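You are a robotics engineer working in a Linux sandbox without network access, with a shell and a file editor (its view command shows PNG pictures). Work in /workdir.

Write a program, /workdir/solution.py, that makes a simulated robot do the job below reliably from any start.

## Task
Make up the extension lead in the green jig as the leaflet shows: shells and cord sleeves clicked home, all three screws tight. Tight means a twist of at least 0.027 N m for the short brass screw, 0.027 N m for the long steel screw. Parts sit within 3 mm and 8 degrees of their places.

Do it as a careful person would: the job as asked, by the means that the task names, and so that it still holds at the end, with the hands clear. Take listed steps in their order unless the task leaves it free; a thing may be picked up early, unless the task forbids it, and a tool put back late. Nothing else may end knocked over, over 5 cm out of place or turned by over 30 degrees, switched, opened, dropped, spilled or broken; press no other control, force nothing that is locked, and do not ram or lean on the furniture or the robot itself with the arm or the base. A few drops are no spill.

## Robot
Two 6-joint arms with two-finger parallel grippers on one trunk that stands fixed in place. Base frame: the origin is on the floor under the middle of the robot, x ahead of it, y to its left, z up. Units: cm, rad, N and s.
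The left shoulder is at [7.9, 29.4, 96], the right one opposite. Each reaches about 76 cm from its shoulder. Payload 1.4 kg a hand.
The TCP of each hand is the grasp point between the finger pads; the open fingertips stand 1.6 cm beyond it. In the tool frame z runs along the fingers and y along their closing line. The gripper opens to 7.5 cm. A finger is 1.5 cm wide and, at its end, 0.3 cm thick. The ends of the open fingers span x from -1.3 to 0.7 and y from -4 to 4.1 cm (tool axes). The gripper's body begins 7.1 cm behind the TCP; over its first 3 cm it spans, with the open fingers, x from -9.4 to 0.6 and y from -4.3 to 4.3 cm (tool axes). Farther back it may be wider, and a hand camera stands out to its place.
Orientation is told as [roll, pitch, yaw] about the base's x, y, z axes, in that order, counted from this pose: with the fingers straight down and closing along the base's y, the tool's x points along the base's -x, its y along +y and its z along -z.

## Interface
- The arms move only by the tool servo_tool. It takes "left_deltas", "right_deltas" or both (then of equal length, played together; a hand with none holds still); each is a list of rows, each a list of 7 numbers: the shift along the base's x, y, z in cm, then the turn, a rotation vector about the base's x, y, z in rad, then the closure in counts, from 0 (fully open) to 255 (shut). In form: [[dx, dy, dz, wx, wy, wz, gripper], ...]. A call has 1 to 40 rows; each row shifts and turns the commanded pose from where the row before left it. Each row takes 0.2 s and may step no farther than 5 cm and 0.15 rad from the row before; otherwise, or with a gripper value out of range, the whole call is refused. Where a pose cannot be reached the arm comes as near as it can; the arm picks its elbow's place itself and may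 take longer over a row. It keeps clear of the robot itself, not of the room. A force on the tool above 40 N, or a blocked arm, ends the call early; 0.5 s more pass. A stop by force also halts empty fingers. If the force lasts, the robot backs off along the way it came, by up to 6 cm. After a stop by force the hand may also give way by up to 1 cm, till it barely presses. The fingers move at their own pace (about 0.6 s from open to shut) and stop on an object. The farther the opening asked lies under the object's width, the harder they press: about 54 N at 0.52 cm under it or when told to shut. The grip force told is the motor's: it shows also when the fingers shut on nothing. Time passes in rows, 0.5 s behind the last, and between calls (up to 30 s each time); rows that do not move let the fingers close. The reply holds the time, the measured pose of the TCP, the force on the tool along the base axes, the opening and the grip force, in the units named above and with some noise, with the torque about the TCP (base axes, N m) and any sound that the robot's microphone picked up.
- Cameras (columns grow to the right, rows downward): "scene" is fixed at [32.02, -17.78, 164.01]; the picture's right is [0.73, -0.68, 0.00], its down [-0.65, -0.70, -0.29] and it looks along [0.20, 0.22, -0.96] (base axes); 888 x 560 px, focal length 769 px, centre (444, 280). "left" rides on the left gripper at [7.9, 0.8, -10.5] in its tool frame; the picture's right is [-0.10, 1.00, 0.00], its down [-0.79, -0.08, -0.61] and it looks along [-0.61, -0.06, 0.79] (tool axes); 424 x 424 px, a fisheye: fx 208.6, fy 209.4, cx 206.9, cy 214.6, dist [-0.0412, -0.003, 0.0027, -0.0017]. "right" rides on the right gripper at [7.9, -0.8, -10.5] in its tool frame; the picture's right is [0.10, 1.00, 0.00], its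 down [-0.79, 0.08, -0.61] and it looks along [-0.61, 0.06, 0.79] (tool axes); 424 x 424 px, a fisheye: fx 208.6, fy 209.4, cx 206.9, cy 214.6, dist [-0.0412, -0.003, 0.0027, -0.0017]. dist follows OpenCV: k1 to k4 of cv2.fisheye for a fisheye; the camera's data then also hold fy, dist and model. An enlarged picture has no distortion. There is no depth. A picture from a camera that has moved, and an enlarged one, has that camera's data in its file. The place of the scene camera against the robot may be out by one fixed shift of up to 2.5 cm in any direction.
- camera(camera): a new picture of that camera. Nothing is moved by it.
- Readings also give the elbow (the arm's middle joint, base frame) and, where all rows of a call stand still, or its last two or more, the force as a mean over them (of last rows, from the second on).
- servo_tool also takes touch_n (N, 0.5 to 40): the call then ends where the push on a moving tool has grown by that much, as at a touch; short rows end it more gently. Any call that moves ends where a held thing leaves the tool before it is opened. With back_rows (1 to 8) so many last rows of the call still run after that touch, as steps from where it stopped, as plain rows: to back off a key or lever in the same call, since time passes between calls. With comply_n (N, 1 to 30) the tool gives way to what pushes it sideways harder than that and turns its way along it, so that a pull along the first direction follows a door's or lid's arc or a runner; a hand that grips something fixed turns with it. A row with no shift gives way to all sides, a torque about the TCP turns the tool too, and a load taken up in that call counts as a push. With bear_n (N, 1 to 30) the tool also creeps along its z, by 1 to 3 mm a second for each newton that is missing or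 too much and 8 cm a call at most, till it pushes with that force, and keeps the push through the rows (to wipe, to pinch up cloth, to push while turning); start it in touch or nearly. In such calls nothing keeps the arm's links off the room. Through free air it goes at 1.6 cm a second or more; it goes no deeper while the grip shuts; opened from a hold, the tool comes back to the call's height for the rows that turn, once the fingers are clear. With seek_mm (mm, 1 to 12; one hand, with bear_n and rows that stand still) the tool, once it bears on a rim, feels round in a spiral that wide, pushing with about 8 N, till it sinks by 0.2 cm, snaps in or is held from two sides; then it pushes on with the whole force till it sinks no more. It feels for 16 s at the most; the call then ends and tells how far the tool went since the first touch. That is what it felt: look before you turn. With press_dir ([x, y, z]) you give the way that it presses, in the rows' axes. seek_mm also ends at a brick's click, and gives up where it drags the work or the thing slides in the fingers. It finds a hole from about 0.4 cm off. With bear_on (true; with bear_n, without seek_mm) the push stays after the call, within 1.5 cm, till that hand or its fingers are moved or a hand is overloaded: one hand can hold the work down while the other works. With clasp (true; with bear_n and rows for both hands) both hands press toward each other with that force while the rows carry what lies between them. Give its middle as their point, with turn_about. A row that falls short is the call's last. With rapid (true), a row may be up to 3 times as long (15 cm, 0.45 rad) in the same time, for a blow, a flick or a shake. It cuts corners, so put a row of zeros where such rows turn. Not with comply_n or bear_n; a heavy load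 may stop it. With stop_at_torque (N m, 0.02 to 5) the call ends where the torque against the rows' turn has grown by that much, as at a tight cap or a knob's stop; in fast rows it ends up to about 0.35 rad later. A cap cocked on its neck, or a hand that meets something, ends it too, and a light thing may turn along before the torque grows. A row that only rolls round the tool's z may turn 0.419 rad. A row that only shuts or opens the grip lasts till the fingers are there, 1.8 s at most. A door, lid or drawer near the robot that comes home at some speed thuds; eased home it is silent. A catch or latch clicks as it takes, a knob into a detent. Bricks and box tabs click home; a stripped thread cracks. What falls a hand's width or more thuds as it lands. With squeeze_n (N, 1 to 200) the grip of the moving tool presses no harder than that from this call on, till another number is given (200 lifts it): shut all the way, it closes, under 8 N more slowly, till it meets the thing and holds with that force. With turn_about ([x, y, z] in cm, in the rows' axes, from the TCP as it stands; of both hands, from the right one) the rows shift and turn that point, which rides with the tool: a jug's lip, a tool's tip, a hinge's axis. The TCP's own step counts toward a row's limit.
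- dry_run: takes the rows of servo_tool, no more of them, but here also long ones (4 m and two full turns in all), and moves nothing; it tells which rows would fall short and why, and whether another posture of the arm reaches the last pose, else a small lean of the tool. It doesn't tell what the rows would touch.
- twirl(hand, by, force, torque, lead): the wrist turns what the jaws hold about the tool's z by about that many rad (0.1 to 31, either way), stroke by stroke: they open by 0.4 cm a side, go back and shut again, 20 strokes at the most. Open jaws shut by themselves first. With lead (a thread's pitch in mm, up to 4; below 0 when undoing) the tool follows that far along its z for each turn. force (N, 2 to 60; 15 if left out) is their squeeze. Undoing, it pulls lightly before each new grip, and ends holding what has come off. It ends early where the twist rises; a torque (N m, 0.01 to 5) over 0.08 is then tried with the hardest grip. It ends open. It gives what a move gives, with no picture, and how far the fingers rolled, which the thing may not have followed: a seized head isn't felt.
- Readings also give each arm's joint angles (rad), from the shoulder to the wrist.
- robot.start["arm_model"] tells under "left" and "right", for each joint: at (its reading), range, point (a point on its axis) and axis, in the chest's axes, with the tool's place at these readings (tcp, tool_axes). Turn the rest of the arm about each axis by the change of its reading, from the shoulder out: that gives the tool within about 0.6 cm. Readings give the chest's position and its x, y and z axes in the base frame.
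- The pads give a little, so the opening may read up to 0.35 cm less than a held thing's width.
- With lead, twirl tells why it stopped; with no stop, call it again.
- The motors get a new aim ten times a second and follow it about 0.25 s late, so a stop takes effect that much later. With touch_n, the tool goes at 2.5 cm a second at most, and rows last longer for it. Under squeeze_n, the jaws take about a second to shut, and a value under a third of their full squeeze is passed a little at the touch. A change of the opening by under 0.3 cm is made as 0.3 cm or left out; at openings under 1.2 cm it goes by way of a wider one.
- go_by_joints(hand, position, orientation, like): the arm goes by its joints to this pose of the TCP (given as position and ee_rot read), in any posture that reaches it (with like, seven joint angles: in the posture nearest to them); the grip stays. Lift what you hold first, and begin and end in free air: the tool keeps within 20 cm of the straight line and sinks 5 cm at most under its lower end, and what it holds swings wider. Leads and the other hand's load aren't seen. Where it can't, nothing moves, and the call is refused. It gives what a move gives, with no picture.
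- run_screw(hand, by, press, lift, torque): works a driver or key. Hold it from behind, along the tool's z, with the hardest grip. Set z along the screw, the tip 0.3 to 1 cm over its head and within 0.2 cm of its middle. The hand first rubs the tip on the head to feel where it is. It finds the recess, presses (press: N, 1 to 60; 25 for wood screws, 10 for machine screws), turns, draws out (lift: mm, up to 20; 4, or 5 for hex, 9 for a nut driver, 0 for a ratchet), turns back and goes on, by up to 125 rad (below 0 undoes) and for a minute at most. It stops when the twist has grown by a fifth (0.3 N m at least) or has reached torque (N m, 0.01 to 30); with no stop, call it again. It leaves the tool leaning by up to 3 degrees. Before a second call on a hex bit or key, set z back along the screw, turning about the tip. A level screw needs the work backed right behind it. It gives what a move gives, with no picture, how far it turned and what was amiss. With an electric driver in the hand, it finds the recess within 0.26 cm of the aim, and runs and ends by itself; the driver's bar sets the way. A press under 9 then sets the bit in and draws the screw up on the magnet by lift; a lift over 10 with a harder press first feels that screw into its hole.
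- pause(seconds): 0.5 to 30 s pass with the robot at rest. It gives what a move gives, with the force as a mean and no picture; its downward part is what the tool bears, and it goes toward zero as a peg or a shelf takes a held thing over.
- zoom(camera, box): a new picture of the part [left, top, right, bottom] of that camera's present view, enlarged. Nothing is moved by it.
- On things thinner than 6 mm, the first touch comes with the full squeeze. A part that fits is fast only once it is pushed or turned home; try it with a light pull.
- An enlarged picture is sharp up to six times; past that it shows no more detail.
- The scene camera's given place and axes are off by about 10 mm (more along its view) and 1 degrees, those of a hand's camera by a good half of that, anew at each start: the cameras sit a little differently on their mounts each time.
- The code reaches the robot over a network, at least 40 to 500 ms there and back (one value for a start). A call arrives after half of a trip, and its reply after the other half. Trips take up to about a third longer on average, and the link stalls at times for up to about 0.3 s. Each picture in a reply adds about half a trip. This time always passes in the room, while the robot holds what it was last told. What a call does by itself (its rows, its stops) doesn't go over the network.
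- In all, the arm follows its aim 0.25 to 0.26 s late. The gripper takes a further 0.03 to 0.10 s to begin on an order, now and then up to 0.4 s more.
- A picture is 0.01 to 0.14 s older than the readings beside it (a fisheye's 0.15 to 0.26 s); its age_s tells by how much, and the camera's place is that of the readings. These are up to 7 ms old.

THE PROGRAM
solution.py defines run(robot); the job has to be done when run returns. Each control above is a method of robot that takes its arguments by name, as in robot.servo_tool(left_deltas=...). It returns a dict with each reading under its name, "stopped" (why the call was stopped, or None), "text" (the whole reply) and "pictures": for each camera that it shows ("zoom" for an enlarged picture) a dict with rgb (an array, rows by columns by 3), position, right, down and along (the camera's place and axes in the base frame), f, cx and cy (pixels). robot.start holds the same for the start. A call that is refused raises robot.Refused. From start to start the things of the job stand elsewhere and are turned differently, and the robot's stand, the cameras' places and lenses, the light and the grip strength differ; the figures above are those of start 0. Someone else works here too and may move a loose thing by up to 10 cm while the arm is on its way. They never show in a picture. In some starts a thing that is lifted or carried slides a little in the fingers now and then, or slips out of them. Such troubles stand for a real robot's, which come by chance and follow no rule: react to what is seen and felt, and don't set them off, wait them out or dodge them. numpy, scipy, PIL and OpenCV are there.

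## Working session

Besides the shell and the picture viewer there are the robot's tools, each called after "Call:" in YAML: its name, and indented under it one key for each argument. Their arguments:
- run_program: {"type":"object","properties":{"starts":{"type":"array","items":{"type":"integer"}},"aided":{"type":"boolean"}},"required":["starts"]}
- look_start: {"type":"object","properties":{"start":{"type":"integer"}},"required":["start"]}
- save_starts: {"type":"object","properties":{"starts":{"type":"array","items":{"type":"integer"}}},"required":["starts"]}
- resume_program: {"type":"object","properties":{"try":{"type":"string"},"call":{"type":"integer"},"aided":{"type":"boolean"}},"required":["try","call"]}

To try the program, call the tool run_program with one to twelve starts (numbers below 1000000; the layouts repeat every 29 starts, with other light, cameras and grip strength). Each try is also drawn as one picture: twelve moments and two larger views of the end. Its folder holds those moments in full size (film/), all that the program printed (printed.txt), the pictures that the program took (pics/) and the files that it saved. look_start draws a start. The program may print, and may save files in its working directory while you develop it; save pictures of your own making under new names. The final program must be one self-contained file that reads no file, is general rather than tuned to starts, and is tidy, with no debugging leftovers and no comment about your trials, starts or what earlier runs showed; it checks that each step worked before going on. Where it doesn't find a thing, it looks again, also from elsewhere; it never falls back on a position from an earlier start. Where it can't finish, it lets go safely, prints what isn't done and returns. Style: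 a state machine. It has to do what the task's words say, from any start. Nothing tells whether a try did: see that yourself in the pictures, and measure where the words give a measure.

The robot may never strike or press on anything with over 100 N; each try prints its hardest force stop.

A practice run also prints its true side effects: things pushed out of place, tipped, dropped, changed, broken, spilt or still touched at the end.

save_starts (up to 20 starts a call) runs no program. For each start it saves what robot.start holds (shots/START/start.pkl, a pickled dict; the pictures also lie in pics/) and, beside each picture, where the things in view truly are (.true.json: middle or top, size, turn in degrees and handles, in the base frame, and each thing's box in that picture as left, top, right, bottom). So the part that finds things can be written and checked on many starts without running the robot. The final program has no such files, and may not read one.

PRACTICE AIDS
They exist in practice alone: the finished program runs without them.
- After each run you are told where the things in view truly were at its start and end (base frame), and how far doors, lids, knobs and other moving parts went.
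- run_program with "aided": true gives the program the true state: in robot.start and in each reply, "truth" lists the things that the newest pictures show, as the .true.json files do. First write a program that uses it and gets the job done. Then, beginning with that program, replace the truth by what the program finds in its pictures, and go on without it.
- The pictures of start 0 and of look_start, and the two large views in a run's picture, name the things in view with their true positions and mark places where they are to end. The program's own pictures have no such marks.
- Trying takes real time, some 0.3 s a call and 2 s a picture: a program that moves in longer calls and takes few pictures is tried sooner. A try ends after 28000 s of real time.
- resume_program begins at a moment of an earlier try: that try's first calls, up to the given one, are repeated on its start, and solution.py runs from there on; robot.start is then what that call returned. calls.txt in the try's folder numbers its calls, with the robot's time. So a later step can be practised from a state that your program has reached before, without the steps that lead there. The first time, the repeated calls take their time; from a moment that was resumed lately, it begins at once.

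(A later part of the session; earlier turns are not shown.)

```bash
cd /workdir; cat src/driving.py
```

```text
from detect import *

# ---------------------------------------------------------------- the screwdriver

SWING, PITCH, THREAD_TURNS, MOST_STROKES = 1.95, 0.05, 6, 40
BLADE_PRESS, SLIDE_PRESS, SLIDE_PUSH, FIRM_TWIST, JIG_DRAG = 4.0, 2.5, 3.5, 0.16, 5.0
EASY_ELBOW, EASY_LEAN, MOST_LEAN, MOST_DRAG = 0.8, 0.08, 0.125, 4.5
BLADE_GUESSES = np.radians([0, 0, 10, -10, -10, 10, 0, 0, 22, -22, -22, 22, 60, 60, -60, -60, 40, -40, -40, 40, 90, 90])


def slot_angle(shots, head, screens):
    """The direction on the board along which the pictures of a screw's head are most even."""
    x, y = np.mgrid[-0.2:0.2:27j, -0.2:0.2:27j].reshape(2, -1)
    disc = np.c_[x, y, 0 * x][np.hypot(x, y) < 0.2]
    angles, scores = np.radians(np.arange(0, 180, 2)), np.zeros(90)
    for shot in shots:
        points = disc[shot.shows(head + disc, screens)]
        if len(points) > len(disc) / 3:
            grey, plane = shot.sample(shot.project(head + points)[None])[0].mean(1), points + UP
            grey = grey - plane @ np.linalg.lstsq(plane, grey, rcond=None)[0]
            for k, angle in enumerate(angles):
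                lanes = np.round((points @ (-np.sin(angle), np.cos(angle), 0) + 0.21) / 0.03).astype(int)
                scores[k] += (np.bincount(lanes, grey) ** 2 / (np.bincount(lanes) + 2)).sum() / (grey @ grey + 4 * len(grey))
    return angles[np.argmax(sum(np.roll(scores, k) * (3 - abs(k)) for k in range(-2, 3)))]


class Driving(Detecting):
    def driver_hold(self, P, grips):
        """The left hand's Hold on the screwdriver standing at P, by the best of these grips; or None."""
        arm, things = self.arms["left"], [b for b in self.obstacles() if b.solid is not SOLIDS["screwdriver"]]

        def judge(item):
            cost, grip = item
            room = min(gap(arm.solids(T, 4.0), things, 1) for T in (P @ grip.T, backed(P @ grip.T, HOVER)))
            return room > 0.2 and (cost + 1 - room, Hold(arm, grip, P @ grip.T, 0.1, 4.0, cost))

        costs = [grip.cost + strain(arm, P @ grip.T, raised(P @ grip.T, 6), backed(P @ grip.T, HOVER)) for grip in grips]
        return cheapest([(cost, (cost, grip)) for cost, grip in zip(costs, grips)], judge)[1]

    def fetch_driver(self, driver):
        """Take the screwdriver with the left hand, by two flats of its six-sided handle if it can be."""
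        hold = self.driver_hold(driver.world, [Grip(S @ FETCHING_GRIP.T, FETCHING_GRIP.width, 2.0 * (k % 6 > 0)) for k, S in enumerate(spins(36))])
        if hold is None:
            raise Stuck("the fingers cannot get at the screwdriver")
        self.pick(driver, hold, 25, 6.0)

    def pass_driver(self, giver):
        """Pass the screwdriver between the fetching hand and the working hand."""
        give, take = (FETCHING_GRIP, WORKING_GRIP) if giver.side == "left" else (WORKING_GRIP, FETCHING_GRIP)
        for turn in (0, 0.2, -0.2):
            grip = Grip(giver.meant_grip.T @ inv(give.T) @ pose(rz(np.pi + turn)) @ take.T, take.width)
            meeting = self.meeting(giver.held, giver, giver.present_grip(), grip, 0.2)
            if meeting is not None:
                return self.hand_over(giver, meeting, 200 if take is WORKING_GRIP else 25)
        raise Stuck("the screwdriver cannot be passed as it is held")

    def stow_driver(self):
        """Stand the screwdriver, which the left hand holds, in its holder, turned as it was if it can be."""
        home, held = HOMES["screwdriver"], self.arms["left"].meant_grip
        hold = self.driver_hold(home, [Grip(S @ held.T, held.width, 3 * np.linalg.norm(twist(S))) for S in spins(36)])
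        if hold is None:
            raise Stuck("the screwdriver's holder is out of reach")
        self.put(hold, self.board, hold.T @ inv(held.T), DRIVER_STAND[2] + 0.05)

    def toward_shoulder(self, point):
        return unit((apply(self.arms["right"].base, (6, -30, 0)) - point) * (1, 1, 0))

    def drag_jig(self, place):
        """Take the jig by two of its pins and slide it over the board to a place."""
        def judge(pair):
            hold = self.hold(pair[0], self.jig, self.jig.world, pair[1], (0, 0.1, 0.2))
            return hold and (pair[1].cost + hold.cost + strain(pair[0], shift(*way) @ hold.T), hold)

        way = (place - self.jig.T[:3, 3]) * (1, 1, 0)
        pairs = product(self.arms.values(), GRIPS["jig"])
        hold = cheapest([(grip.cost + reach(arm, self.jig.world, grip), (arm, grip)) for arm, grip in pairs], judge)[1]
        if hold is None:
            raise Stuck("the fingers cannot get at the jig")
        arm, (eyes, _) = hold.arm, self.grasp(self.jig, hold, 200)
        start, led = arm.T, arm.give(JIG_DRAG * unit(way), (0, 0, TIP_Z))
        arm.lead(led, 5)
        for share in np.linspace(0, 1, int(np.linalg.norm(way)) + 2)[1:]:
            arm.settle(shift(*share * way) @ start, within=(0.25, 0.25, 0.5), angle=0.05, tries=2)
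        arm.lead(-led, 5)
        self.jig.T = shift(*(arm.T - start)[:2, 3], 0) @ self.jig.T
        self.jog_jig(0.3)
        arm.grip(hold.opening + 0.6)
        arm.rise(HOVER + 1)
        self.sight(eyes, self.jig, search=True)

    def drag_needed(self, screws):
        """The shift of the jig that brings the screws within easy reach of the working arm; None if they are in reach."""
        points = [screw.world[:3, 3] for screw in screws]
        if all(self.lean_for(point) <= MOST_LEAN for point in points):
            return None
        ways = np.outer(np.arange(0.5, MOST_DRAG + 0.1, 0.25), self.toward_shoulder(self.jig.middle))
        return next((way for way in ways if all(self.lean_for(point + way) <= EASY_LEAN for point in points)), ways[-1])

    def over_screw(self, point, lean):
        """The working hand's posture with the blade at the point, leaning toward the shoulder; or None."""
        arm = self.arms["right"]
        T = pose(rot(lean * np.cross(UP, self.toward_shoulder(point))), point) @ WORKING_GRIP.T
        q = arm.joints_for(T)
        return None if q is None else np.r_[q[:5], SWING]

    def lean_for(self, point):
        """The least lean at which the working arm is easy over the point; infinite if there is none."""
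        for lean in np.arange(0, 0.3, 0.01):
            q = self.over_screw(point + UP, lean)
            if q is not None and q[2] > EASY_ELBOW:
                return lean
        return np.inf

    def blade_over(self, point, axis):
        """The working hand's pose with the blade at the point and the roll axis in that direction."""
        arm = self.arms["right"]
        return pose(rot(np.cross(arm.T[:3, 2], axis)), point) @ pose(None, -arm.held.world[:3, 3]) @ arm.T

    def hover_blade(self, eyes, screw, axis, roll):
        """Hold the blade over the screw at that roll and see it anew, for it creeps in the grip; tells the slot's angle."""
        arm, head = self.arms["right"], screw.world[:3, 3]
        arm.roll(roll - arm.q[5], stop_at_torque=0.1)
        arm.settle(self.blade_over(head + 0.6 * UP, axis), arm.held.T[:3, 3], within=(0.15, 0.15, 0.2), angle=0.025)
        for spread, search in ((0.008, False), (0.025, True)):
            arm.held.doubt((0.01, 0.005, 0.02, 0.001, spread, 0), arm.T @ shift(-TCP_OFFSET, 0, -7))
            fit = self.sight(eyes, arm.held, 4, [screw.parent], head + 2 * UP, search)
            if fit.share(arm.held) > 0.5:
                break
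        if np.hypot(*arm.held.T[:2, 3] + (TCP_OFFSET, 0)) > 1.0:
            raise Askew("the screwdriver sits askew in the grip")
        return slot_angle([view[0] for view in fit.views], screw.world[:3, 3], [arm.held] + arm.fingers)

    def land_blade(self, point, axis, press):
        """Set the blade on a point and bear on it; tells by how much the joints are led on."""
        arm = self.arms["right"]
        tip = arm.held.T[:3, 3]
        arm.settle(self.blade_over(point + 0.25 * UP, axis), tip, within=(0.06, 0.06, 0.15), angle=0.025, tries=5)
        arm.lower(self.blade_over(point - 0.08 * UP, axis), tip, 0.05, 0.2)
        led = arm.give(-press * UP, tip)
        arm.lead(led, 4, 1)
        return led

    def slide_in(self, point, axis, way):
        """Set the blade beside the slot and slide it across, so that it drops in; tells by how much the joints are led on."""
        arm = self.arms["right"]
        led = self.land_blade(point - 0.14 * way, axis, SLIDE_PRESS)
        push, more = (arm.give(force, arm.held.T[:3, 3]) for force in (SLIDE_PUSH * way, -2 * UP))
        arm.lead(push, 12)
        arm.lead(more - push, 5)
        return led + more

    def stands_firm(self):
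        """Turn on in short steps; tells whether the screw withstands a firm twist of the blade."""
        arm = self.arms["right"]
        felt = 0
        for _ in range(12):
            arm.roll(-0.013, rest=3)
            self.note("twist", arm.q[5], arm.torque[2])
            felt = felt + 1 if arm.torque[2] > FIRM_TWIST else 0
            if felt == 2:
                break
        arm.roll(0.035)
        return felt == 2

    def turn_screw(self, screw, led, angle, pace):
        """Turn the blade that bears on the screw, and lift it off; tells whether the screw stood firm."""
        arm, firm = self.arms["right"], False
        before = arm.q[5]
        stopped = angle > 0 and arm.roll(-min(angle, before + SWING), pace, stop_at_torque=0.1)
        turns = screw.turns + (before - arm.q[5]) / (2 * np.pi)
        screw.T, screw.turns = raised(screw.T, PITCH * (min(screw.turns, THREAD_TURNS) - min(turns, THREAD_TURNS))), turns
        self.note("stroke", turns, arm.q[5], arm.held.world[:3, 3] - screw.world[:3, 3], arm.held.T[:2, 3] + (TCP_OFFSET, 0), arm.width)
        if stopped:
            arm.lead(led, 4, 1)
            firm = self.stands_firm()
        arm.lead(-led, 3, 0)
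        arm.rise(0.8, arm.held.T[:3, 3])
        self.jog_jig(0.05)
        return firm

    def tighten(self, screw):
        """Run the screw down by the blade's friction, stroke by stroke; where it stays, find the slot and twist it tight."""
        arm, point = self.arms["right"], screw.world[:3, 3]
        q = self.over_screw(point + 1.2 * UP, min(self.lean_for(point), MOST_LEAN + 0.03))
        if slack(q) < 0:
            raise Stuck("the %s is out of reach" % screw.kind)
        self.go(arm, arm.pose_at(q))
        sweep = [arm.pose_at(np.r_[q[:5], roll]) for roll in np.linspace(-SWING, SWING, 9)]
        eyes, axis = [self.other(arm)] * self.post_spotter(arm, point, sweep[-1], sweep=sweep) + [arm], sweep[-1][:3, 2]
        self.sight(eyes[::-1], arm.held, 8, [screw.parent], point + 4 * UP, search=True)
        last, tries, roll = None, 0, SWING
        for _ in range(MOST_STROKES):
            slot = self.hover_blade(eyes, screw, axis, roll)
            stays, last = last is not None and abs(wrap(slot - last, np.pi)) < 0.35, slot
            self.note("slot", np.degrees(slot), stays)
            if stays and screw.turns > THREAD_TURNS - 1:
                blade = np.arctan2(*arm.held.world[1::-1, 0]) + BLADE_GUESSES[tries % len(BLADE_GUESSES)]
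                roll, tries = 0.2 + wrap(arm.q[5] + slot - blade - 0.2, np.pi), tries + 1
                if abs(roll - arm.q[5]) > 0.5:
                    self.hover_blade(eyes, screw, axis, roll)
                else:
                    arm.roll(roll - arm.q[5])
                led = self.slide_in(screw.world[:3, 3], axis, rz(slot) @ (0, (-1) ** tries, 0))
                firm = self.turn_screw(screw, led, 0.7, 0.04)
            else:
                led, roll = self.land_blade(screw.world[:3, 3], axis, BLADE_PRESS), SWING
                centred = np.linalg.norm((arm.held.world - screw.world)[:2, 3]) < 0.25
                firm = self.turn_screw(screw, led, 2 * SWING * centred, 0.07 if stays or screw.turns > THREAD_TURNS - 1.5 else 0.14)
            if firm and screw.turns > THREAD_TURNS - 1.5:
                return
        raise Stuck("the %s does not come tight" % screw.kind)
```

```bash
cd /workdir; cat src/job.py src/handling.py
```

```text
from driving import *

# ---------------------------------------------------------------- the job, as a state machine

Step = namedtuple("Step", "kind onto seats mouth drops snaps spots", defaults=[0, ()])
POLES = (POLE_Y, -POLE_Y)
BLOCK, PLUG, BLOCK_LID, PLUG_LID = "cream lower shell", "white lower shell", "cream upper shell", "white upper shell"
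NECK_SPOTS = [(x, 0, 0.14) for x in (-0.6, -0.45, -0.8)]

# A part begins to enter at the mouth's height above its seat, is let go within the drops above it,
# and is pressed at the spots till its snaps are heard.
LEAFLET = [
    Step(BLOCK, "jig", [(0, BLOCK_Y, JIG_SEAT)], 1.25, (0, 0.6)),
    Step(PLUG, "jig", [(PLUG_X, PLUG_Y, JIG_SEAT)], 1.05, (0, 0.5)),
    *[Step("prong", PLUG, [(-2.25, y, 0.55) for y in POLES], 0.5, (0, 0.2))] * 2,
    *[Step("rail", BLOCK, [(RAIL_X, y, 0.75) for y in POLES], 0.7, (0, 0.3))] * 2,
    Step("black sleeve", BLOCK, [(5.02, 0, 0.86)], 0.45, (0, 0.1), 1, NECK_SPOTS),
    Step("white sleeve", PLUG, [(2.07, 0, 0.66)], 0.45, (0, 0.1), 1, NECK_SPOTS),
    Step(BLOCK_LID, BLOCK, [(0, 0, BLOCK_SEAM)], 0.6, (0, 0.4), 2, [(x, 0, 1.13) for x in (-0.5, 2.6, -3.0)]),
    Step(PLUG_LID, PLUG, [(0, 0, PLUG_SEAM)], 0.5, (0, 0.3), 2, [(x, 0, 0.66) for x in (0.15, -1.1, 0.8)]),
    *[Step("steel screw", BLOCK_LID, [(x, 0, 1.37) for x in BLOCK_SCREWS], 1.56, (0.44, 0.64))] * 2,
    Step("brass screw", PLUG_LID, [(PLUG_SCREW, 0, 0.9)], 1.2, (0.3, 0.6)),
]
SCATTERED = ((BLOCK_LID, 1), ("rail", 2), ("prong", 2), ("brass screw", 1), ("steel screw", 2))
SCATTER, TROUBLES_PER_STEP = np.array([-24.0, -2.0, 0.0]), 8

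State = Enum("State", "SURVEY NEXT FIND SHOVE PICK ROUTE PASS LAY SEAT CHECK PRESS DRAG FETCH TIGHTEN STOW RESTORE RECOVER FINISH END")


class Job(Driving):
    def __init__(self, robot):
        super().__init__(robot)
        self.todo, self.seated, self.tight = list(LEAFLET), [], []
        self.part = self.grip = self.route = self.how = self.seat = self.trouble = self.failed = self.jig_home = None
        self.troubles, self.stowed, self.state = 0, True, State.SURVEY

    def run(self):
        while self.state is not State.END:
            self.note("state", self.state.name)
            try:
                self.state = getattr(self, "on_" + self.state.name.lower())()
            except (Stuck, self.robot.Refused) as trouble:
                self.note("trouble", trouble)
                self.trouble, self.failed, self.troubles = trouble, self.state, self.troubles + 1
                self.state = State.FINISH if self.troubles > TROUBLES_PER_STEP else State.RECOVER

    @property
    def holder(self):
        return next((arm for arm in self.arms.values() if arm.held is not None), None)

    @property
    def wanted(self):
        return self.todo[0].kind if self.todo else "screwdriver"

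    @property
    def slack_screws(self):
        return [part for part in self.seated if part.kind.endswith("screw") and part not in self.tight]

    def loose(self, kind):
        return [part for part in self.parts if part.kind == kind and part not in self.seated]

    def goal(self):
        step = self.todo[0]
        onto = next(body for body in [self.jig] + self.seated if body.kind == step.onto)
        taken = [part.T[:3, 3] for part in self.seated if part.parent is onto]
        free = [seat for seat in step.seats if all(np.linalg.norm(place - seat) > 0.7 for place in taken)]
        return Goal(onto, [shift(*seat) @ S for seat in free for S in likenesses(step.kind)], step.mouth, step.drops)

    def onward(self):
        """The state that takes up the work from where it stands."""
        if self.todo:
            return State.PICK if self.holder is None else State.ROUTE
        if self.slack_screws:
            return State.DRAG if self.holder is None and self.jig_home is None and self.drag_needed(self.slack_screws) is not None else State.FETCH
        if not self.stowed:
            return State.FETCH if self.holder is None else State.STOW
        return State.FINISH if self.jig_home is None else State.RESTORE

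    def step_done(self):
        if self.part.kind.endswith("screw"):
            self.part.T = self.seat
        self.seated.append(self.part)
        self.todo.pop(0)
        return State.NEXT

    # ---- states

    def on_survey(self):
        left, right = self.arms["left"], self.arms["right"]
        right.follow([PARKED])
        self.register(left)
        left.follow([PARKED])
        self.register(right)
        self.parts = [Part(kind, T).doubt((0.05, 0.05, 0.03, 0.01, 0.01, 0.01)) for kind, T in HOMES.items()]
        self.learn_arm(right, [(0, 0, 0), (12, 0, 0), (-12, -3, 0), (0, 0, 0)])
        self.learn_arm(left, [(-14, -3, 0), (-26, -3, 0), (-4, -3, 0), (-20, -4, 0)])
        for arm in (left, right):
            self.calibrate_fingers(arm)
        shots = self.scan([tile for tile in TILES if -45 < tile[0] < 0 and tile[1] < 7])
        for kind, count in SCATTERED:
            self.locate(kind, shots, count)
        return State.NEXT

    def on_next(self):
        self.part, self.troubles, self.berth = self.holder and self.holder.held, 0, BERTH
        return self.onward()

    def on_find(self):
        """Look for a part of the present step, in widening rings round where it was last seen."""
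        distances = np.linalg.norm((TILES - self.last_seen.get(self.wanted, SCATTER))[:, :2], axis=1)
        for near, far in ((-1, 7), (7, 15), (15, 28), (28, np.inf)):
            if self.locate(self.wanted, self.scan([tile for tile, d in zip(TILES, distances) if near < d <= far])):
                return self.onward()
        raise Stuck("no %s is to be seen" % self.wanted)

    def on_pick(self):
        routes = [Route(self, part, self.goal()) for part in self.loose(self.todo[0].kind)]
        if not routes:
            return State.FIND
        _, hold, self.route = min(((*route.first_hold(), route) for route in routes), key=lambda option: option[0])
        self.part = self.route.part
        if hold is None:
            return State.SHOVE
        self.grip = hold.grip
        self.pick(self.part, hold)
        return State.ROUTE

    def on_shove(self):
        self.troubles += 1
        if self.troubles > TROUBLES_PER_STEP:
            raise Stuck("the fingers cannot get at the %s" % self.part.kind)
        self.seek(self.shove(self.part, [part for part in self.parts if part not in self.seated and part.kind in GRIPS]))
        return State.PICK

    def on_route(self):
        arm = self.holder
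        if "screw" in self.part.kind:
            self.inspect(arm)
        self.route = self.route or Route(self, self.part, self.goal())
        name, self.how = self.route.next_step(arm)
        return State[name]

    def on_pass(self):
        self.grip = self.how.grip
        self.hand_over(self.holder, self.how)
        return State.ROUTE

    def on_lay(self):
        hold, place = self.how
        self.put(hold, self.board, place, 0.6)
        return State.PICK

    def on_seat(self):
        hold, self.seat = self.how
        self.put(hold, self.route.goal.onto, self.seat, self.todo[0].mouth)
        self.route = self.how = None
        return State.CHECK

    def on_check(self):
        step, off = self.todo[0], twist(inv(self.seat) @ self.part.T)
        self.note("check", step.kind, off)
        if np.hypot(*off[:2]) > 0.2 or off[2] > (0.55 if step.spots else 0.17) or np.hypot(*off[3:5]) > (0.4 if "sleeve" in step.kind else 0.14):
            raise Stuck("the %s does not sit in its place" % step.kind)
        return State.PRESS if step.spots else self.step_done()

    def on_press(self):
        step = self.todo[0]
        for spot in step.spots:
            self.press(self.part, spot, step.snaps)
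            self.note("pressed", self.part.snaps, twist(inv(self.seat) @ self.part.T))
            if self.part.snaps >= step.snaps:
                return self.step_done()
        raise Stuck("the %s does not click" % self.part.kind)

    def on_drag(self):
        way, home = self.drag_needed(self.slack_screws), self.jig.T[:3, 3]
        self.drag_jig(home + way)
        self.jig_home = home
        return State.NEXT

    def on_fetch(self):
        if self.holder is None:
            self.part = next(iter(self.loose("screwdriver")), None)
            if self.part is None:
                return State.FIND
            self.stowed = False
            self.fetch_driver(self.part)
        if not self.slack_screws:
            return State.STOW
        if self.holder.side == "left":
            self.pass_driver(self.holder)
        return State.TIGHTEN

    def on_tighten(self):
        screw = self.slack_screws[0]
        self.tighten(screw)
        self.tight.append(screw)
        return State.NEXT

    def on_stow(self):
        if self.holder.side == "right":
            self.pass_driver(self.holder)
        self.stow_driver()
        if np.linalg.norm(self.part.middle - apply(HOMES["screwdriver"], self.part.solid.middle)) > 1.5:
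            raise Stuck("the screwdriver does not stand in its holder")
        self.stowed = True
        return State.NEXT

    def on_restore(self):
        self.drag_jig(self.jig_home)
        self.jig_home = None
        return State.NEXT

    def on_recover(self):
        """Get the hands clear, see what has become of the part in work, and go on from there."""
        arm, self.route = self.holder, None
        dropped = arm is not None and arm.emptied
        if dropped:
            self.part.attach(None)
            arm.held = None
        for each in self.arms.values():
            self.withdraw(each)
        if self.failed is State.SURVEY:
            return State.SURVEY
        if isinstance(self.trouble, Crowded):
            self.berth = min(self.berth + 1, BERTH + 2)
        elif self.todo and self.grip is not None:
            shun(self.wanted, self.grip)
        if self.holder is not None and self.failed in (State.ROUTE, State.RECOVER):
            self.set_down(self.holder)
        if isinstance(self.trouble, Askew):
            self.pass_driver(self.holder)
        elif self.holder is not None:
            self.park(self.other(self.holder))
            self.inspect(self.holder)
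        elif self.part in self.parts:
            self.seek(self.part) if dropped else self.revisit(self.part)
        return self.onward()

    def on_finish(self):
        """Let go of what is held, take the hands away, and tell what is not done."""
        for arm in self.arms.values():
            with suppress(Stuck, self.robot.Refused):
                if arm.held is not None and not arm.emptied:
                    self.stow_driver() if arm.side == "left" and not self.todo else self.set_down(arm)
        for arm in self.arms.values():
            arm.held = None
            with suppress(Stuck, self.robot.Refused):
                self.withdraw(arm)
                self.park(arm)
        undone = ["%s not fitted" % step.kind for step in self.todo] + ["%s not tight" % screw.kind for screw in self.slack_screws]
        undone += ["screwdriver not put back"] * (not self.stowed) + ["jig not put back"] * (self.jig_home is not None)
        print("Not done (%s): %s." % (self.trouble, ", ".join(undone)) if undone else "The extension lead is made up.")
        return State.END


def run(robot):
    Job(robot).run()
from search import *

# ---------------------------------------------------------------- taking parts up and putting them down

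HOVER, SQUEEZE, PUSHES = 2.2, 15, (6, 11, 15, 18, 21, 24, 27, 30)
PICK_DROPS = (0, 0.04, 0.08)


class Hold:
    """An arm with a grip on a part: the hand's pose, how far it stays too high, the opening to come and go with, the cost."""

    def __init__(self, arm, grip, T, drop, opening, cost):
        self.arm, self.grip, self.T, self.drop, self.opening, self.cost = arm, grip, T, drop, opening, cost


def fits(width, grip):
    """Whether fingers that have shut to that width can have the part between them."""
    return max(grip.width - 0.4, 0.35 * grip.width) < width < grip.width + 0.2


def sideways(T):
    return T[2, 2] > -0.39


def way_out(T):
    """Upward, but along the faces of the fingers; backward for a hand that comes from the side."""
    return -T[:3, 2] if sideways(T) else unit(UP - T[2, 1] * T[:3, 1])


def backed(T, distance):
    return shift(*distance * way_out(T)) @ T


def strain(arm, *poses):
    """A cost for coming near the arm's limits at these poses; infinite beyond them."""
    cost = 0.0
    for T in poses:
        q = arm.joints_for(T)
        if slack(q) < 0.04 or q[2] < 0.42:
            return np.inf
        cost = max(cost, 0.4 / np.sin(min(q[2] - FORE_BEND, 1.5)) - 0.4 + 3 * max(0, 0.12 - slack(q)))
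    return cost


class Handling(Finder):
    def hold(self, arm, part, P, grip, drops=(0,)):
        """The Hold for this grip on the part if it were at P (or so little above it), or None."""
        if grip.T[:3, 2] @ P[2, :3] > -0.4 or strain(arm, P @ grip.T, raised(P @ grip.T, HOVER)) == np.inf:
            return None
        things = self.obstacles(part)
        for drop in drops:
            T = raised(P @ grip.T, drop)
            if gap(arm.solids(T, grip.width), things, 0.1) < 0.05:
                continue
            beside = things + [Body(raised(P, drop), part.solid)]
            rooms = []
            for margin in (0.55, 0.35, 0.22):
                room = 0.25
                for height in (0.2, 0.9, 1.8):
                    room = room > 0.04 and gap(arm.solids(backed(T, height), grip.width + 2 * margin), beside, room)
                if room > 0.04 and gap(arm.solids(T, grip.width + 2 * margin)[:2], beside, 0.1) > 0.02:
                    rooms.append((4 * max(0, 0.2 - room) + 0.55 - margin, margin))
                    if room >= 0.2:
                        break
            if rooms:
                cost, margin = min(rooms)
                return Hold(arm, grip, T, drop, grip.width + 2 * margin, cost + strain(arm, T, raised(T, HOVER)) + 1.5 * (drop - drops[0]))
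        return None

    def sight(self, arms, part, radius=None, also=(), point=None, search=False):
        """Look from one or both hands at a part that should be about where it is known to be, and place it better."""
        point, radius = part.middle if point is None else point, radius or part.solid.radius + 1.5
        shots, cov = [(arm, arm.picture(point, radius)) for arm in arms], part.cov
        holder = next((arm for arm in self.arms.values() if arm.held is part), None)
        for attempt, search in enumerate((search, True)):
            fit = self.fit(shots, [part, *also], search)
            if attempt == 0 and fit.lengths(self.jig)[1] > 250 and fit.share(self.jig) < 0.28:
                fit.undo()
                self.find_jig(arms[-1])
                fit = self.fit(shots, [part, *also], search)
            if len(shots) > 1 and fit.share(None, shots[1][1]) < 0.35:
                fit.undo()
                shots = shots[:1]
                fit = self.fit(shots, [part, *also], search)
            if fit.share() > 0.33 and fit.evidence(part) > (4 if holder is None else -1.5):
                self.accept(fit)
                return fit
            fit.undo()
            if holder is None:
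                part.doubt((0.4, 0.4, 0.1, 0.03, 0.03, 0.15), pose(None, part.middle))
            else:
                part.doubt((0.3, 0.02, 0.3, 0.02, 0.2, 0.02), holder.T @ shift(0, 0, 1))
        part.cov = cov
        raise Lost("the %s is not where it was" % part.kind)

    def eyes(self, arm, part, P, T):
        """The hands that watch the part at P while this hand is at T."""
        points = apply(P, part.solid.outline[::len(part.solid.outline) // 40])
        return [arm] + [self.other(arm)] * self.post_spotter(arm, apply(P, part.solid.middle), T, points)

    def grasp(self, part, hold, squeeze):
        """Shut the fingers on a part; tells the hands that watch it, and by what motion the hand missed its grip."""
        arm, grip = hold.arm, hold.grip
        arm.grip(hold.opening)
        self.go(arm, backed(part.world @ grip.T, HOVER))
        eyes = self.eyes(arm, part, part.world, part.world @ grip.T)
        arm.settle(backed(part.world @ grip.T, HOVER - 0.4), within=(0.25, 0.25, 0.3), angle=0.03)
        part.doubt((0.06, 0.06, 0.02, 0.01, 0.01, 0.02), pose(None, part.middle))
        self.sight(eyes, part)
        arm.settle(backed(part.world @ grip.T, 0.8), within=(0.1, 0.1, 0.15), angle=0.02)
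        self.sight(eyes, part)
        T = raised(part.world @ grip.T, hold.drop)
        touches = gap(arm.solids(raised(T, -0.12), hold.opening), self.obstacles(part), 0.1) < 0.02
        if sideways(T):
            arm.settle(T, within=0.07, angle=0.025)
        else:
            arm.lower(raised(T, -0.15 * touches))
        off = twist(inv(part.world @ grip.T) @ arm.T)
        arm.grip(0, squeeze)
        self.note("shut", off, arm.width, grip.width, arm.grip_force)
        if not fits(arm.width, grip):
            arm.grip(hold.opening)
            arm.rise(HOVER, way=way_out(arm.T))
            raise Lost("the fingers missed the %s" % part.kind)
        return eyes, off

    def pick(self, part, hold, squeeze=SQUEEZE, lift=3.0):
        arm, grip = hold.arm, hold.grip
        eyes, off = self.grasp(part, hold, squeeze)
        arm.take_over(part, grip, off, (0.07, 0.03, 0.07, 0.03, 0.03, 0.015))
        arm.rise(lift)
        if grip.width > 0.8:
            self.sight(eyes, part)

    def let_go(self, arm, opening, onto=None):
        part, arm.held = arm.held, None
        part.attach(onto)
        arm.grip(opening)
        arm.rise(HOVER, way=way_out(arm.T))
        part.doubt((0.1, 0.1, 0.15, 0.04, 0.04, 0.04), pose(None, part.middle), anew=True)

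    def put(self, hold, onto, seat, mouth):
        """Lower the held part onto its seat on another body; it begins to enter at the mouth's height above it."""
        arm = hold.arm
        part, drop = arm.held, hold.drop

        def aim(height):
            return raised(onto.world @ seat, height) @ inv(part.T)

        def point():
            return apply(part.T, np.r_[part.solid.middle[:2], part.solid.low[2]])

        self.go(arm, aim(mouth + 1.2))
        eyes = self.eyes(arm, part, raised(onto.world @ seat, mouth), aim(mouth))
        arm.settle(aim(mouth + 0.7), point(), within=(0.25, 0.25, 0.25), angle=0.03)
        self.sight(eyes, part, also=[onto])
        arm.settle(aim(mouth + 0.2), point(), within=(0.06, 0.06, 0.1))
        self.sight(eyes, part, also=[onto])
        arm.settle(aim(mouth + 0.1), point(), within=(0.05, 0.05, 0.15))
        arm.set_on(aim(drop + 0.1), point())
        self.note("put", arm.miss(aim(drop), point()), arm.force)
        self.let_go(arm, hold.opening, onto)
        self.jog_jig()
        part.T = seat
        self.sight(eyes, part, also=[onto])
        self.note("seat", part.kind, twist(inv(seat) @ part.T))

    def withdraw(self, arm):
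        """Draw a hand back from the other hand, or up from whatever it is near."""
        other = self.other(arm)
        solids = arm.solids(arm.T, loaded=True)
        if arm.held is None and gap(solids, other.bodies + [other.held] * (other.held is not None), 1.5) < 1.5:
            arm.glide(shift(*-4.0 * arm.T[:3, 2]), step=0.4)
        elif gap(solids, self.obstacles(), 1.5) < 1.5:
            arm.rise(HOVER, way=way_out(arm.T) if arm.held is None else UP)
        self.make_room(arm)

    def fingertip(self, spot, turns, fits_at):
        """The cost, and the arm, its pose and its fingertip's point, for touching a spot with the shut hand in one of the turns."""
        def judge(item):
            cost, arm, T, point = item
            room = fits_at(arm, T)
            return room > 0.03 and (cost + 4 * (0.2 - room), (arm, T, point))

        options = []
        for arm, yaw, pitch in product(self.arms.values(), turns, np.radians([0, -12, 12, -24, 24])):
            R, point = rz(yaw) @ DOWN @ ry(pitch), pad_point(pitch, 0.03)
            T = pose(R, spot - R @ point)
            cost = strain(arm, T, raised(T, HOVER)) + 3 * (pitch - 0.1) ** 2
            if cost < np.inf:
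                q = arm.joints_for(T)
                yielding = np.abs(jacobian(arm.side, q, apply(forward(arm.side, q), point))[2] / STIFFNESS).max()
                cost += 0.1 * np.abs(q - arm.q).sum() + max(0, 0.35 - slack(q)) + 5 * max(0, yielding - 0.6)
                options.append((cost, (cost, arm, T, point)))
        return cheapest(options, judge)

    def come_over(self, arm, T, point, part, also=()):
        """Bring the shut fingers just over their pose T by a part, looking at it; tells T as it is then known."""
        beside = apply(inv(part.world), apply(T, point))
        arm.grip(0, SQUEEZE)
        self.go(arm, raised(T, 1.6))
        for height, within in ((1.2, 0.25), (0.6, 0.07)):
            arm.settle(raised(T, height), point, within=(within, within, 0.3), angle=0.03)
            self.sight([arm], part, also=also)
            T = shift(*apply(part.world, beside) - apply(T, point)) @ T
        return T

    def press(self, part, spot, snaps):
        """Press on a spot of a part (its own axes), harder and harder, till it has that many snaps home."""
        things = self.obstacles()
        best = self.fingertip(apply(part.world, spot), np.radians(np.arange(0, 360, 30)),
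                              lambda arm, T: gap(arm.solids(raised(T, 0.25), 0.0), things, 0.2))[1]
        if best is None:
            raise Stuck("no fingertip gets at the place to be pressed")
        (arm, T, point), before, led = best, part.T, np.zeros(6)
        T, heard = self.come_over(arm, T, point, part, [part.parent]), arm.clicks - part.snaps
        if np.linalg.norm((part.T - before)[:2, 3]) > 0.25:
            raise Lost("the %s has been moved" % part.kind)
        arm.lower(raised(T, -0.1), point, 0.1)
        for force in PUSHES:
            step = arm.give(-force * UP, point) - led
            stopped = arm.lead(step, 4, 2)
            led = 0 * led if stopped else led + step
            self.note("press", force, arm.force, apply(arm.T, point))
            if stopped or arm.clicks - heard >= snaps:
                break
        arm.lead(-led, 6)
        self.jog_jig()
        arm.rise(HOVER)
        part.snaps = max(0, arm.clicks - heard)
        part.doubt((0.05, 0.05, 0.2, 0.04, 0.04, 0.02), pose(None, part.middle), anew=True)
        self.sight([arm], part, also=[part.parent])
```

```bash
cd /workdir; cat src/arm.py src/passing.py
```

```text
from hand import *

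# ---------------------------------------------------------------- one arm

STIFFNESS = np.array([80.0, 80.0, 80.0, 11.0, 11.0, 11.0])
JOINT_OFFSET = np.radians([1.0, 1.0, 1.0, 2.0, 2.3, 3.0])
TOOL_OFFSET = np.array([0.15, 0.15, 0.15, 0.006, 0.006, 0.0])
JOINT_SLOP = np.radians([0.09, 0.07, 0.09, 0.14, 0.14, 0.18])
PARKED = np.array([0.0, 0.0, 1.9, 1.0, 0.0, 0.0])
FISHEYE_F, FISHEYE_K1 = 209.0, -0.043
UP = np.array([0, 0, 1.0])
HAND_BALLS = [(-TCP_OFFSET, 0, -13, 2.8), (-TCP_OFFSET, 0, -9, 4.0), (8.5, 0, -11.8, 1.2), (2.4, 0, -12, 1.2)]
FINGER_BALLS = [(0, 0, 0.6), (-3, 0.7, -2.1), (-9, 2, -6.3), (-4.4, 2, -6), (0, 2, -6)]


class Stuck(Exception):
    """A step could not be done as it was meant."""


class Lost(Stuck):
    """A part is not where it was thought to be."""


class Crowded(Stuck):
    """The robot held one arm back from the other."""


class Askew(Stuck):
    """A tool has to be taken anew."""


class Grip:
    """The hand's pose on a part, the part's width there, and how awkward the grip is."""

    def __init__(self, T, width, cost=0.0):
        self.T, self.width, self.cost = T, width, cost


def between(A, B, t):
    return pose(rot(t * rotvec(B[:3, :3] @ A[:3, :3].T)) @ A[:3, :3], A[:3, 3] + t * (B[:3, 3] - A[:3, 3]))


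def raised(T, z):
    return shift(0, 0, z) @ T


def apart(balls, others):
    """The room between two arms, apart from that between their fingers."""
    room = np.linalg.norm(balls[0][:, None] - others[0], axis=2) - balls[1][:, None] - others[1]
    room[-10:, -10:] = np.inf
    return room.min()


class Arm:
    """Keeps the command, the readings and a filter's estimate of where the hand truly is.

    The filter's state is the place of the arm's base on the board, that of the hand on the wrist,
    a fixed offset of each joint, and a slop of each joint that is forgotten as the arm moves.
    """

    def __init__(self, robot, side):
        self.robot, self.side = robot, side
        self.command = self.read = read_pose(side, robot.start)
        self.q = inverse(side, self.read)
        picture = robot.start["pictures"][side]
        self.told_mount = inv(self.read) @ camera_pose(picture)
        self.lens = (picture["f"], np.array([picture["cx"], picture["cy"]]))
        self.base, self.tool, self.errors = np.eye(4), np.eye(4), np.zeros(12)
        self.P = np.diag(np.r_[np.zeros(6), TOOL_OFFSET, JOINT_OFFSET, JOINT_SLOP] ** 2)
        self.hand = Body(self.read, palm(side))
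        self.camera = Body(self.told_mount, None, self.hand)
        self.housing = Body(np.eye(4), CAMERA_HOUSING, self.camera)
        self.fingers = [Body(np.eye(4), FINGERS[sign], self.hand) for sign in (1, -1)]
        self.opening, self.squeeze, self.held, self.wood = OPEN, None, None, None
        self.meant_grip, self.shut_width, self.clicks = None, 0.0, 0
        self.take(robot.start)

    @property
    def bodies(self):
        return [self.hand, self.housing] + self.fingers

    @property
    def T(self):
        return self.hand.T

    @property
    def emptied(self):
        return self.held is not None and self.opening == 0 and self.width < 0.6 * self.shut_width + 0.02

    def present_grip(self):
        return Grip(inv(self.held.T), self.meant_grip.width)

    def take_over(self, part, grip, off, spread):
        """Count the part as held, with a grip that the hand missed by a small motion; shutting takes out some of that."""
        self.held, self.meant_grip, self.shut_width = part, grip, self.width
        part.parent, part.T = self.hand, inv(grip.T @ motion(off * (1, 0, 1, 0.5, 1, 0)))
        part.doubt(spread, self.T @ shift(0, 0, TIP_Z), anew=True)

    def solids(self, T, opening=None, loaded=False):
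        """The hand's solids, and with it its load's, each with its pose if the hand is at T."""
        half = (self.width if opening is None else opening) / 2
        found = [(T @ shift(0, sign * half, 0), FINGERS[sign]) for sign in (1, -1)]
        found += [(T, self.hand.solid), (T @ self.camera.T, CAMERA_HOUSING)]
        return found + ([(T @ self.held.T, self.held.solid)] if loaded and self.held is not None else [])

    # ---- estimate

    def take(self, reply):
        self.width, self.grip_force = reply[self.side + "_grip_width"], reply[self.side + "_grip_force"]
        force = reply.get(self.side + "_mean force", reply[self.side + "_ft_force"])
        self.force = self.base[:3, :3] @ force
        self.torque = self.base[:3, :3] @ reply[self.side + "_torque"]
        for body, sign in zip(self.fingers, (1, -1)):
            body.T = shift(0, sign * self.width / 2, 0)
        self.moved_to(read_pose(self.side, reply))

    def moved_to(self, read):
        q = inverse(self.side, read)
        q = self.q if q is None else q
        step = np.abs(q - self.q)
        kept = np.r_[np.ones(18), np.exp(-step.max() / 0.25 - 0.15 * np.minimum(step / 0.004, 1))]
        self.errors[6:] *= kept[18:]
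        self.P = self.P * np.outer(kept, kept) + np.diag(np.r_[np.zeros(18), JOINT_SLOP ** 2 * (1 - kept[18:] ** 2)])
        self.read, self.q = read, q
        self.predict()

    def predict(self):
        q = self.q + self.errors[:6] + self.errors[6:]
        T = forward(self.side, q) @ self.tool
        joints = adjoint(pose(T[:3, :3].T)) @ jacobian(self.side, q, T[:3, 3])
        self.rates = np.hstack([adjoint(inv(T)), np.eye(6), joints, joints])
        self.hand.T = self.predicted = self.base @ T
        self.hand.cov = self.predicted_cov = self.rates @ self.P @ self.rates.T + 1e-9 * np.eye(6)

    def learn(self):
        """Take over into the filter what a fit has made of the hand's pose."""
        gain = self.P @ self.rates.T @ np.linalg.inv(self.predicted_cov)
        fitted = self.hand.T
        self.P = self.P - gain @ (self.predicted_cov - self.hand.cov) @ gain.T
        for _ in range(2):
            change = gain @ twist(inv(self.predicted) @ fitted)
            self.base, self.tool = self.base @ motion(change[:6]), self.tool @ motion(change[6:12])
            self.errors = self.errors + change[12:]
            self.predict()

    def loosen(self):
        """Allow for more slop in the joints, in a posture unlike those that the filter has learnt from."""
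        self.P[18:, 18:] += np.diag(4 * JOINT_SLOP) ** 2
        self.predict()

    def move_fingers(self, change):
        """The fingers lie by this change (tool axes) from where the camera was thought to have them."""
        self.tool, self.camera.T = self.tool @ change, inv(change) @ self.camera.T
        self.predict()

    def joints_for(self, T):
        """The joint readings at which the hand would be at T, or None."""
        q = inverse(self.side, inv(self.base) @ T @ inv(self.tool))
        return None if q is None else q - self.errors[:6] - self.errors[6:]

    def pose_at(self, q):
        return self.base @ forward(self.side, q + self.errors[:6] + self.errors[6:]) @ self.tool

    # ---- pictures

    def picture(self, point, radius):
        """An enlarged picture of a ball of that radius round the point."""
        p = apply(inv(self.camera.world), point)
        off = np.arctan2(np.hypot(p[0], p[1]), p[2])
        f, centre = self.lens
        middle = centre + f * off * (1 + FISHEYE_K1 * off ** 2) * p[:2] / max(np.hypot(p[0], p[1]), 1e-6)
        half = int(np.clip(f * np.arctan(radius / np.linalg.norm(p)), 35, 150))
        u, v = (int(c) for c in np.clip(middle, 25 + half, 399 - half))
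        picture = self.robot.zoom(camera=self.side, box=[u - half, v - half, u + half, v + half])["pictures"]["zoom"]
        self.moved_to(camera_pose(picture) @ inv(self.told_mount))
        lens = Body(np.eye(4), None, self.camera).doubt((0.01, 0.01, 0.005 * np.linalg.norm(p), 0.001, 0.001, 0.001))
        return Shot(picture, lens)

    def balls(self, q, opening=None):
        """Middles (robot's frame) and radii of balls round the arm; the last ten are round the fingers."""
        T, points, axes = chain(self.side, q)
        half = (self.width if opening is None else opening) / 2
        tool = np.array(HAND_BALLS + [(x, sign * (y + half), z, 1.0) for sign in (1, -1) for x, y, z in FINGER_BALLS])
        middles = [np.linspace(points[2], points[3], 7), points[4] + np.outer((0, 3.4, 6.8), axes[4]), apply(T, tool[:, :3])]
        return np.vstack(middles), np.r_[[4.6] * 6, 5.0, [3.9] * 3, tool[:, 3]]

    # ---- motion

    def row(self, T):
        """The row that takes the command to T, as nearly as its rounded numbers can."""
        step = np.round(T[:3, 3] - self.command[:3, 3], 2)
        turn = np.round(rotvec(T[:3, :3] @ self.command[:3, :3].T), 3)
        self.command = pose(rot(turn) @ self.command[:3, :3], self.command[:3, 3] + step)
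        return [float(v) for v in (*step, *turn, 255 * (1 - self.opening / OPEN))]

    def send(self, commands, **options):
        """Play commanded poses (base frame), one a row; None stands still. Tells why it was stopped, if it was."""
        if self.squeeze is not None:
            options["squeeze_n"], self.squeeze = self.squeeze, None
        for k in range(0, len(commands), 40):
            rows = [self.row(self.command if T is None else T) for T in commands[k:k + 40]]
            self.reply = self.robot.servo_tool(**{self.side + "_deltas": rows}, **options)
            self.take(self.reply)
            heard = " ".join(line for line in self.reply["text"].splitlines() if line.startswith("heard"))
            self.clicks += heard.count("snap") + heard.count("click") - heard.count("pop")
            crowded = "meet the other arm" in self.reply["text"]
            if self.reply["stopped"] or crowded:
                self.command = self.read
            if self.emptied:
                raise Lost("the %s has slipped out" % self.held.kind)
            if crowded:
                raise Crowded("the arms are in each other's way")
            if self.reply["stopped"]:
                return self.reply["stopped"]
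        return None

    def follow(self, postures, speed=1.0):
        """Go through joint postures, easing in and out."""
        lag = twist(inv(self.read) @ self.command)
        if np.linalg.norm(lag[:3]) > 1.6 or np.linalg.norm(lag[3:]) > 0.045:
            self.command = self.read
        start = inverse(self.side, self.command)
        knots = np.array([self.q if start is None else start] + list(postures))
        fine = np.vstack([np.linspace(a, b, 12, endpoint=False) for a, b in zip(knots[:-1], knots[1:])] + [knots[-1:]])
        poses = [forward(self.side, q) for q in fine]
        steps = [twist(inv(A) @ B) for A, B in zip(poses[:-1], poses[1:])]
        elbow = np.abs(np.diff(fine[:, 2])) / np.clip(0.2 * (fine[1:, 2] - FORE_BEND), 0.03, 0.16)
        cost = np.r_[0, np.cumsum([max(np.linalg.norm(s[:3]) / 2.6, np.linalg.norm(s[3:]) / 0.105, e, 1e-6) for s, e in zip(steps, elbow)])]
        count = int(cost[-1] / speed) + 4
        pace = np.minimum(np.minimum(np.arange(count) + 1, count - np.arange(count)), 3)
        times = np.cumsum(pace) / pace.sum() * cost[-1]
        path = np.array([np.interp(times, cost, column) for column in fine.T]).T
        return self.send([forward(self.side, q) for q in path] + [None] * 2)

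    def glide(self, change, step=0.25, rest=1, **options):
        """Move the command in a straight line by a change of pose told on the board."""
        end = inv(self.base) @ change @ self.base @ self.command
        s = twist(inv(self.command) @ end)
        count = int(max(np.linalg.norm(s[:3]) / step, np.linalg.norm(s[3:]) / min(0.1, step / 8))) + 1
        return self.send([between(self.command, end, (k + 1) / count) for k in range(count)] + [None] * rest, **options)

    def miss(self, T, point):
        """How far the hand's point (tool axes) and its turn are from where the pose T has them."""
        return apply(T, point) - apply(self.T, point), rotvec(T[:3, :3] @ self.T[:3, :3].T)

    def nudge(self, offset, turn=(0, 0, 0), point=(0, 0, TIP_Z), **options):
        pivot = apply(self.T, point)
        return self.glide(pose(rot(turn), pivot + offset) @ pose(None, -pivot), **options)

    def settle(self, T, point=(0, 0, TIP_Z), within=(0.04, 0.04, 0.08), angle=0.012, tries=8):
        """Correct by the readings till the point is that near (board axes) to where T has it."""
        for k in range(tries + 1):
            offset, turn = self.miss(T, point)
            if (np.abs(offset) < within).all() and np.linalg.norm(turn) < angle:
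                return True
            if k < tries:
                gain = 0.9 if np.linalg.norm(offset) > 0.25 else 0.65
                self.nudge(gain * offset, 0.7 * turn, point, step=0.3)
        return False

    def lower(self, T, point=(0, 0, TIP_Z), within=0.07, step=0.3):
        """Go down to T in short steps, keeping the point over its place; tells how far the command went on after a touch."""
        idle = 0.0
        for _ in range(24):
            offset, turn = self.miss(T, point)
            if offset[2] > -0.06 or idle > 1.3:
                break
            sink = min(0.03 - offset[2] + 0.5 * idle, step) * np.clip(2.2 - np.linalg.norm(offset[:2]) / within, 0.15, 1)
            self.nudge(np.r_[0.65 * offset[:2], -sink], 0.6 * turn, point, step=0.2)
            idle = max(0, idle + sink - 2 * max(self.miss(T, point)[0][2] - offset[2], 0))
        return idle

    def set_on(self, T, point=(0, 0, TIP_Z), within=0.07):
        """Go down to T or to a touch, and take the load off the hand there."""
        idle = self.lower(T, point, within)
        if idle > 0.3:
            self.nudge(idle * UP, step=0.5)

    def rise(self, height, point=(0, 0, TIP_Z), way=UP):
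        """Go straight up, or another way, till the readings show about that distance gained."""
        T = shift(*height * way) @ self.T
        for _ in range(5):
            offset, _ = self.miss(T, point)
            if offset @ way < 0.3:
                break
            self.nudge(0.6 * offset + (0.4 * offset @ way + 0.5) * way, point=point, step=0.4)

    def roll(self, angle, step=0.14, rest=1, **options):
        """Turn the last joint alone."""
        return self.lead(np.array([0, 0, 0, 0, 0, angle]), int(abs(angle) / step) + 1, rest, **options)

    def grip(self, opening, squeeze=None):
        self.opening, self.squeeze = float(np.clip(opening, 0, OPEN)), squeeze
        self.send([None] * 2)

    def give(self, force, point):
        """By how much each soft joint has to be led on for the hand's point to press with that force (board axes)."""
        J = jacobian(self.side, self.q, apply(self.read, point))[:3]
        return J.T @ (self.base[:3, :3].T @ force) / 100 / STIFFNESS

    def lead(self, change, count=8, rest=1, **options):
        """Move the command evenly by a change of the joint angles."""
        start = inverse(self.side, self.command)
        start = self.q if start is None else start
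        path = [forward(self.side, start + change * (k + 1) / count) for k in range(count)]
        return self.send(path + [None] * rest, **options)
from handling import *

# ---------------------------------------------------------------- passing a part from hand to hand

STANDOFF = 4.5


class Meeting:
    """The taking hand's grip, the part's pose in the air, the play that each hand opens by, and the cost."""

    def __init__(self, grip, P, play, cost):
        self.grip, self.P, self.play, self.cost = grip, P, play, cost


def drawn_back(T, distance):
    return T @ shift(0, 0, -distance)


class Passing(Handling):
    def rendezvous(self, part, hands, wide=None):
        """The cost and the pose of the part in the air before the robot, for two hands at given poses on it."""
        across = unit(hands["right"][:3, 2] - hands["left"][:3, 2])
        frame = np.c_[across, np.linalg.svd([across])[2][1:].T]
        frame[:, 2] *= np.linalg.det(frame)
        middle = (hands["left"][:3, 3] + hands["right"][:3, 3]) / 2
        robot = self.arms["right"].base[:3, 3]
        options = []
        for z, yaw, tilt, spin in product((10, 16), (0, -0.5, 0.5), (0, -0.5, 0.5), np.radians(np.arange(0, 360, 24))):
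            R = rz(np.pi + yaw) @ ry(tilt) @ rx(spin) @ frame.T
            P, cost = pose(R, (robot[0], min(-6, robot[1] + 43), z) - R @ middle), 0.0
            for side, T in hands.items():
                T = P @ T
                q = self.arms[side].joints_for(T) if T[2, 2] < 0.1 and cost < np.inf else None
                cost += np.inf if slack(q) < 0.12 else 0.5 * (1 + T[2, 2]) ** 2 + 2 * max(0, 0.45 - slack(q)) + max(0, 1.2 - q[2])
            if cost < np.inf:
                options.append((cost, (cost, P)))

        def judge(item):
            cost, P = item
            things = self.obstacles(part)
            poses = [(self.arms[side], drawn_back(P @ T, back)) for side, T in hands.items() for back in (0, STANDOFF)]
            if any(slack(arm.joints_for(T)) < 0.05 or gap(arm.solids(T, OPEN) + [(P, part.solid)], things, 2) < 2 for arm, T in poses):
                return None
            room = apart(*(arm.balls(arm.joints_for(T), OPEN if arm is wide else 3.0) for arm, T in poses[::2]))
            return room > self.berth - 2.5 and (cost + 0.3 * max(0, 3 - room), P)

        return cheapest(options, judge)

    def inspect(self, arm):
        """Show the held part to the other hand's camera from the side, to learn how it lies between the fingers."""
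        part, other = arm.held, self.other(arm)
        point = (apply(part.T, part.solid.middle) + (0, 0, 1)) / 2
        aim = unit(other.camera.T[:3, :3] @ (0, -0.32, 1))
        level = ry(np.arctan2(-aim[0], aim[2]))
        options = []
        for facing, spin in product((1, -1), np.radians([0, 60, 120, 180, 240, 300])):
            R = rx(facing * 1.3) @ rz(spin) @ level
            T = pose(R, point - (17 + part.solid.radius) * R @ aim - R @ other.camera.T[:3, 3])
            if gap(other.solids(T, OPEN), [Body(*pair) for pair in arm.solids(np.eye(4), loaded=True)], 2.5) >= 2.5:
                options.append((abs(T[2, 2]), T))

        def judge(T):
            cost, P = self.rendezvous(part, {arm.side: inv(part.T), other.side: inv(part.T) @ T}, other)
            return P is not None and (cost, (P @ inv(part.T), T))

        best = cheapest(options, judge)[1]
        if best is None:
            raise Stuck("the %s cannot be shown to the other hand" % part.kind)
        held, T = best
        other.grip(OPEN)
        self.go(arm, held)
        self.travel(other, other.joints_for(held @ T))
        part.doubt((0.1, 0.01, 0.1, 0.02, 0.15, 0.01), arm.T @ shift(0, 0, TIP_Z - 0.3))
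        for turn in (0, 0.6):
            if turn:
                arm.follow([arm.q + (0, 0, 0, 0, 0, -turn * np.sign(arm.q[5]))])
            arm.loosen()
            self.sight([other], part, part.solid.radius + 2.2, point=apply(arm.T, point), search=True)

    def room_between(self, part, holder, held, mover, grip, play, need):
        """The room that a hand has to come to its grip on a part, or leave it, beside the hand that holds it."""
        there = [Body(*pair) for pair in holder.solids(held.T, held.width)]
        room = 0.8
        for back in (0, 1, 2.2, STANDOFF):
            solids = mover.solids(drawn_back(grip.T, back), grip.width + 2 * play)
            room = gap(solids, there, room)
            if room < need or gap(solids[:2], [Body(np.eye(4), part.solid)], 0.2) < 0.15:
                return 0.0
        return room

    def meeting(self, part, giver, give, take, need=0.12):
        """Where the giver, with its grip, can pass the part to the other hand's grip; or None."""
        taker = self.other(giver)
        if np.linalg.norm(take.T[:3, 2] - give.T[:3, 2]) < 0.6 or np.linalg.norm((take.T - give.T)[:3] @ (0, 0, 1.1, 1)) < 1:
            return None
        rooms = []
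        for play in (0.55, 0.35):
            room = self.room_between(part, giver, give, taker, take, play, need)
            rooms.append((room and min(room, self.room_between(part, taker, take, giver, give, play, need)), play))
        room, play = max(rooms, key=lambda r: r[0] + 0.3 * r[1] * (r[0] > 0))
        if room == 0:
            return None
        cost, P = self.rendezvous(part, {giver.side: give.T, taker.side: take.T})
        tips = apply(take.T, box(-0.4, 0.5, -take.width / 2 - play, take.width / 2 + play, 0, 1))
        eye = (give.T @ giver.camera.T)[:3, 3]
        blind = 1 - self.visible(eye, tips, giver.solids(give.T, give.width)[:2])
        return None if P is None else Meeting(take, P, play, 0.4 * cost + 2 * (0.8 - room) + 0.55 - play + 0.6 * blind)

    def hand_over(self, giver, meeting, squeeze=SQUEEZE):
        part, taker, give, take = giver.held, self.other(giver), giver.present_grip(), meeting.grip
        taker.grip(take.width + 2 * meeting.play)
        self.go(giver, meeting.P @ inv(part.T))
        self.travel(taker, taker.joints_for(drawn_back(part.world @ take.T, STANDOFF)))
        for arm in (giver, taker):
            arm.loosen()
        for back, within in ((STANDOFF, 0.5), (2.0, 0.15), (0.9, 0.08)):
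            taker.settle(drawn_back(part.world @ take.T, back), within=within, angle=0.03)
            between_hands = (apply(giver.T, (0, 0, 1)) + apply(taker.T, (0, 0, 1))) / 2
            self.sight([taker, giver], part, 2.6 + back / 2 + 0.3 * part.solid.radius, point=between_hands, search=back == STANDOFF)
        taker.settle(part.world @ take.T, within=0.06, angle=0.025)
        off = twist(inv(part.world @ take.T) @ taker.T)
        taker.grip(0, squeeze)
        self.note("taken", off, taker.width, take.width, taker.grip_force)
        if not fits(taker.width, take):
            taker.grip(take.width + 2 * meeting.play)
            raise Stuck("the %s hand missed the %s" % (taker.side, part.kind))
        giver.grip(give.width + 2 * meeting.play)
        giver.held = None
        taker.take_over(part, take, off, (0.07, 0.03, 0.07, 0.04, 0.06, 0.015))
        giver.glide(shift(*-STANDOFF * giver.T[:3, 2]), step=0.4)
```

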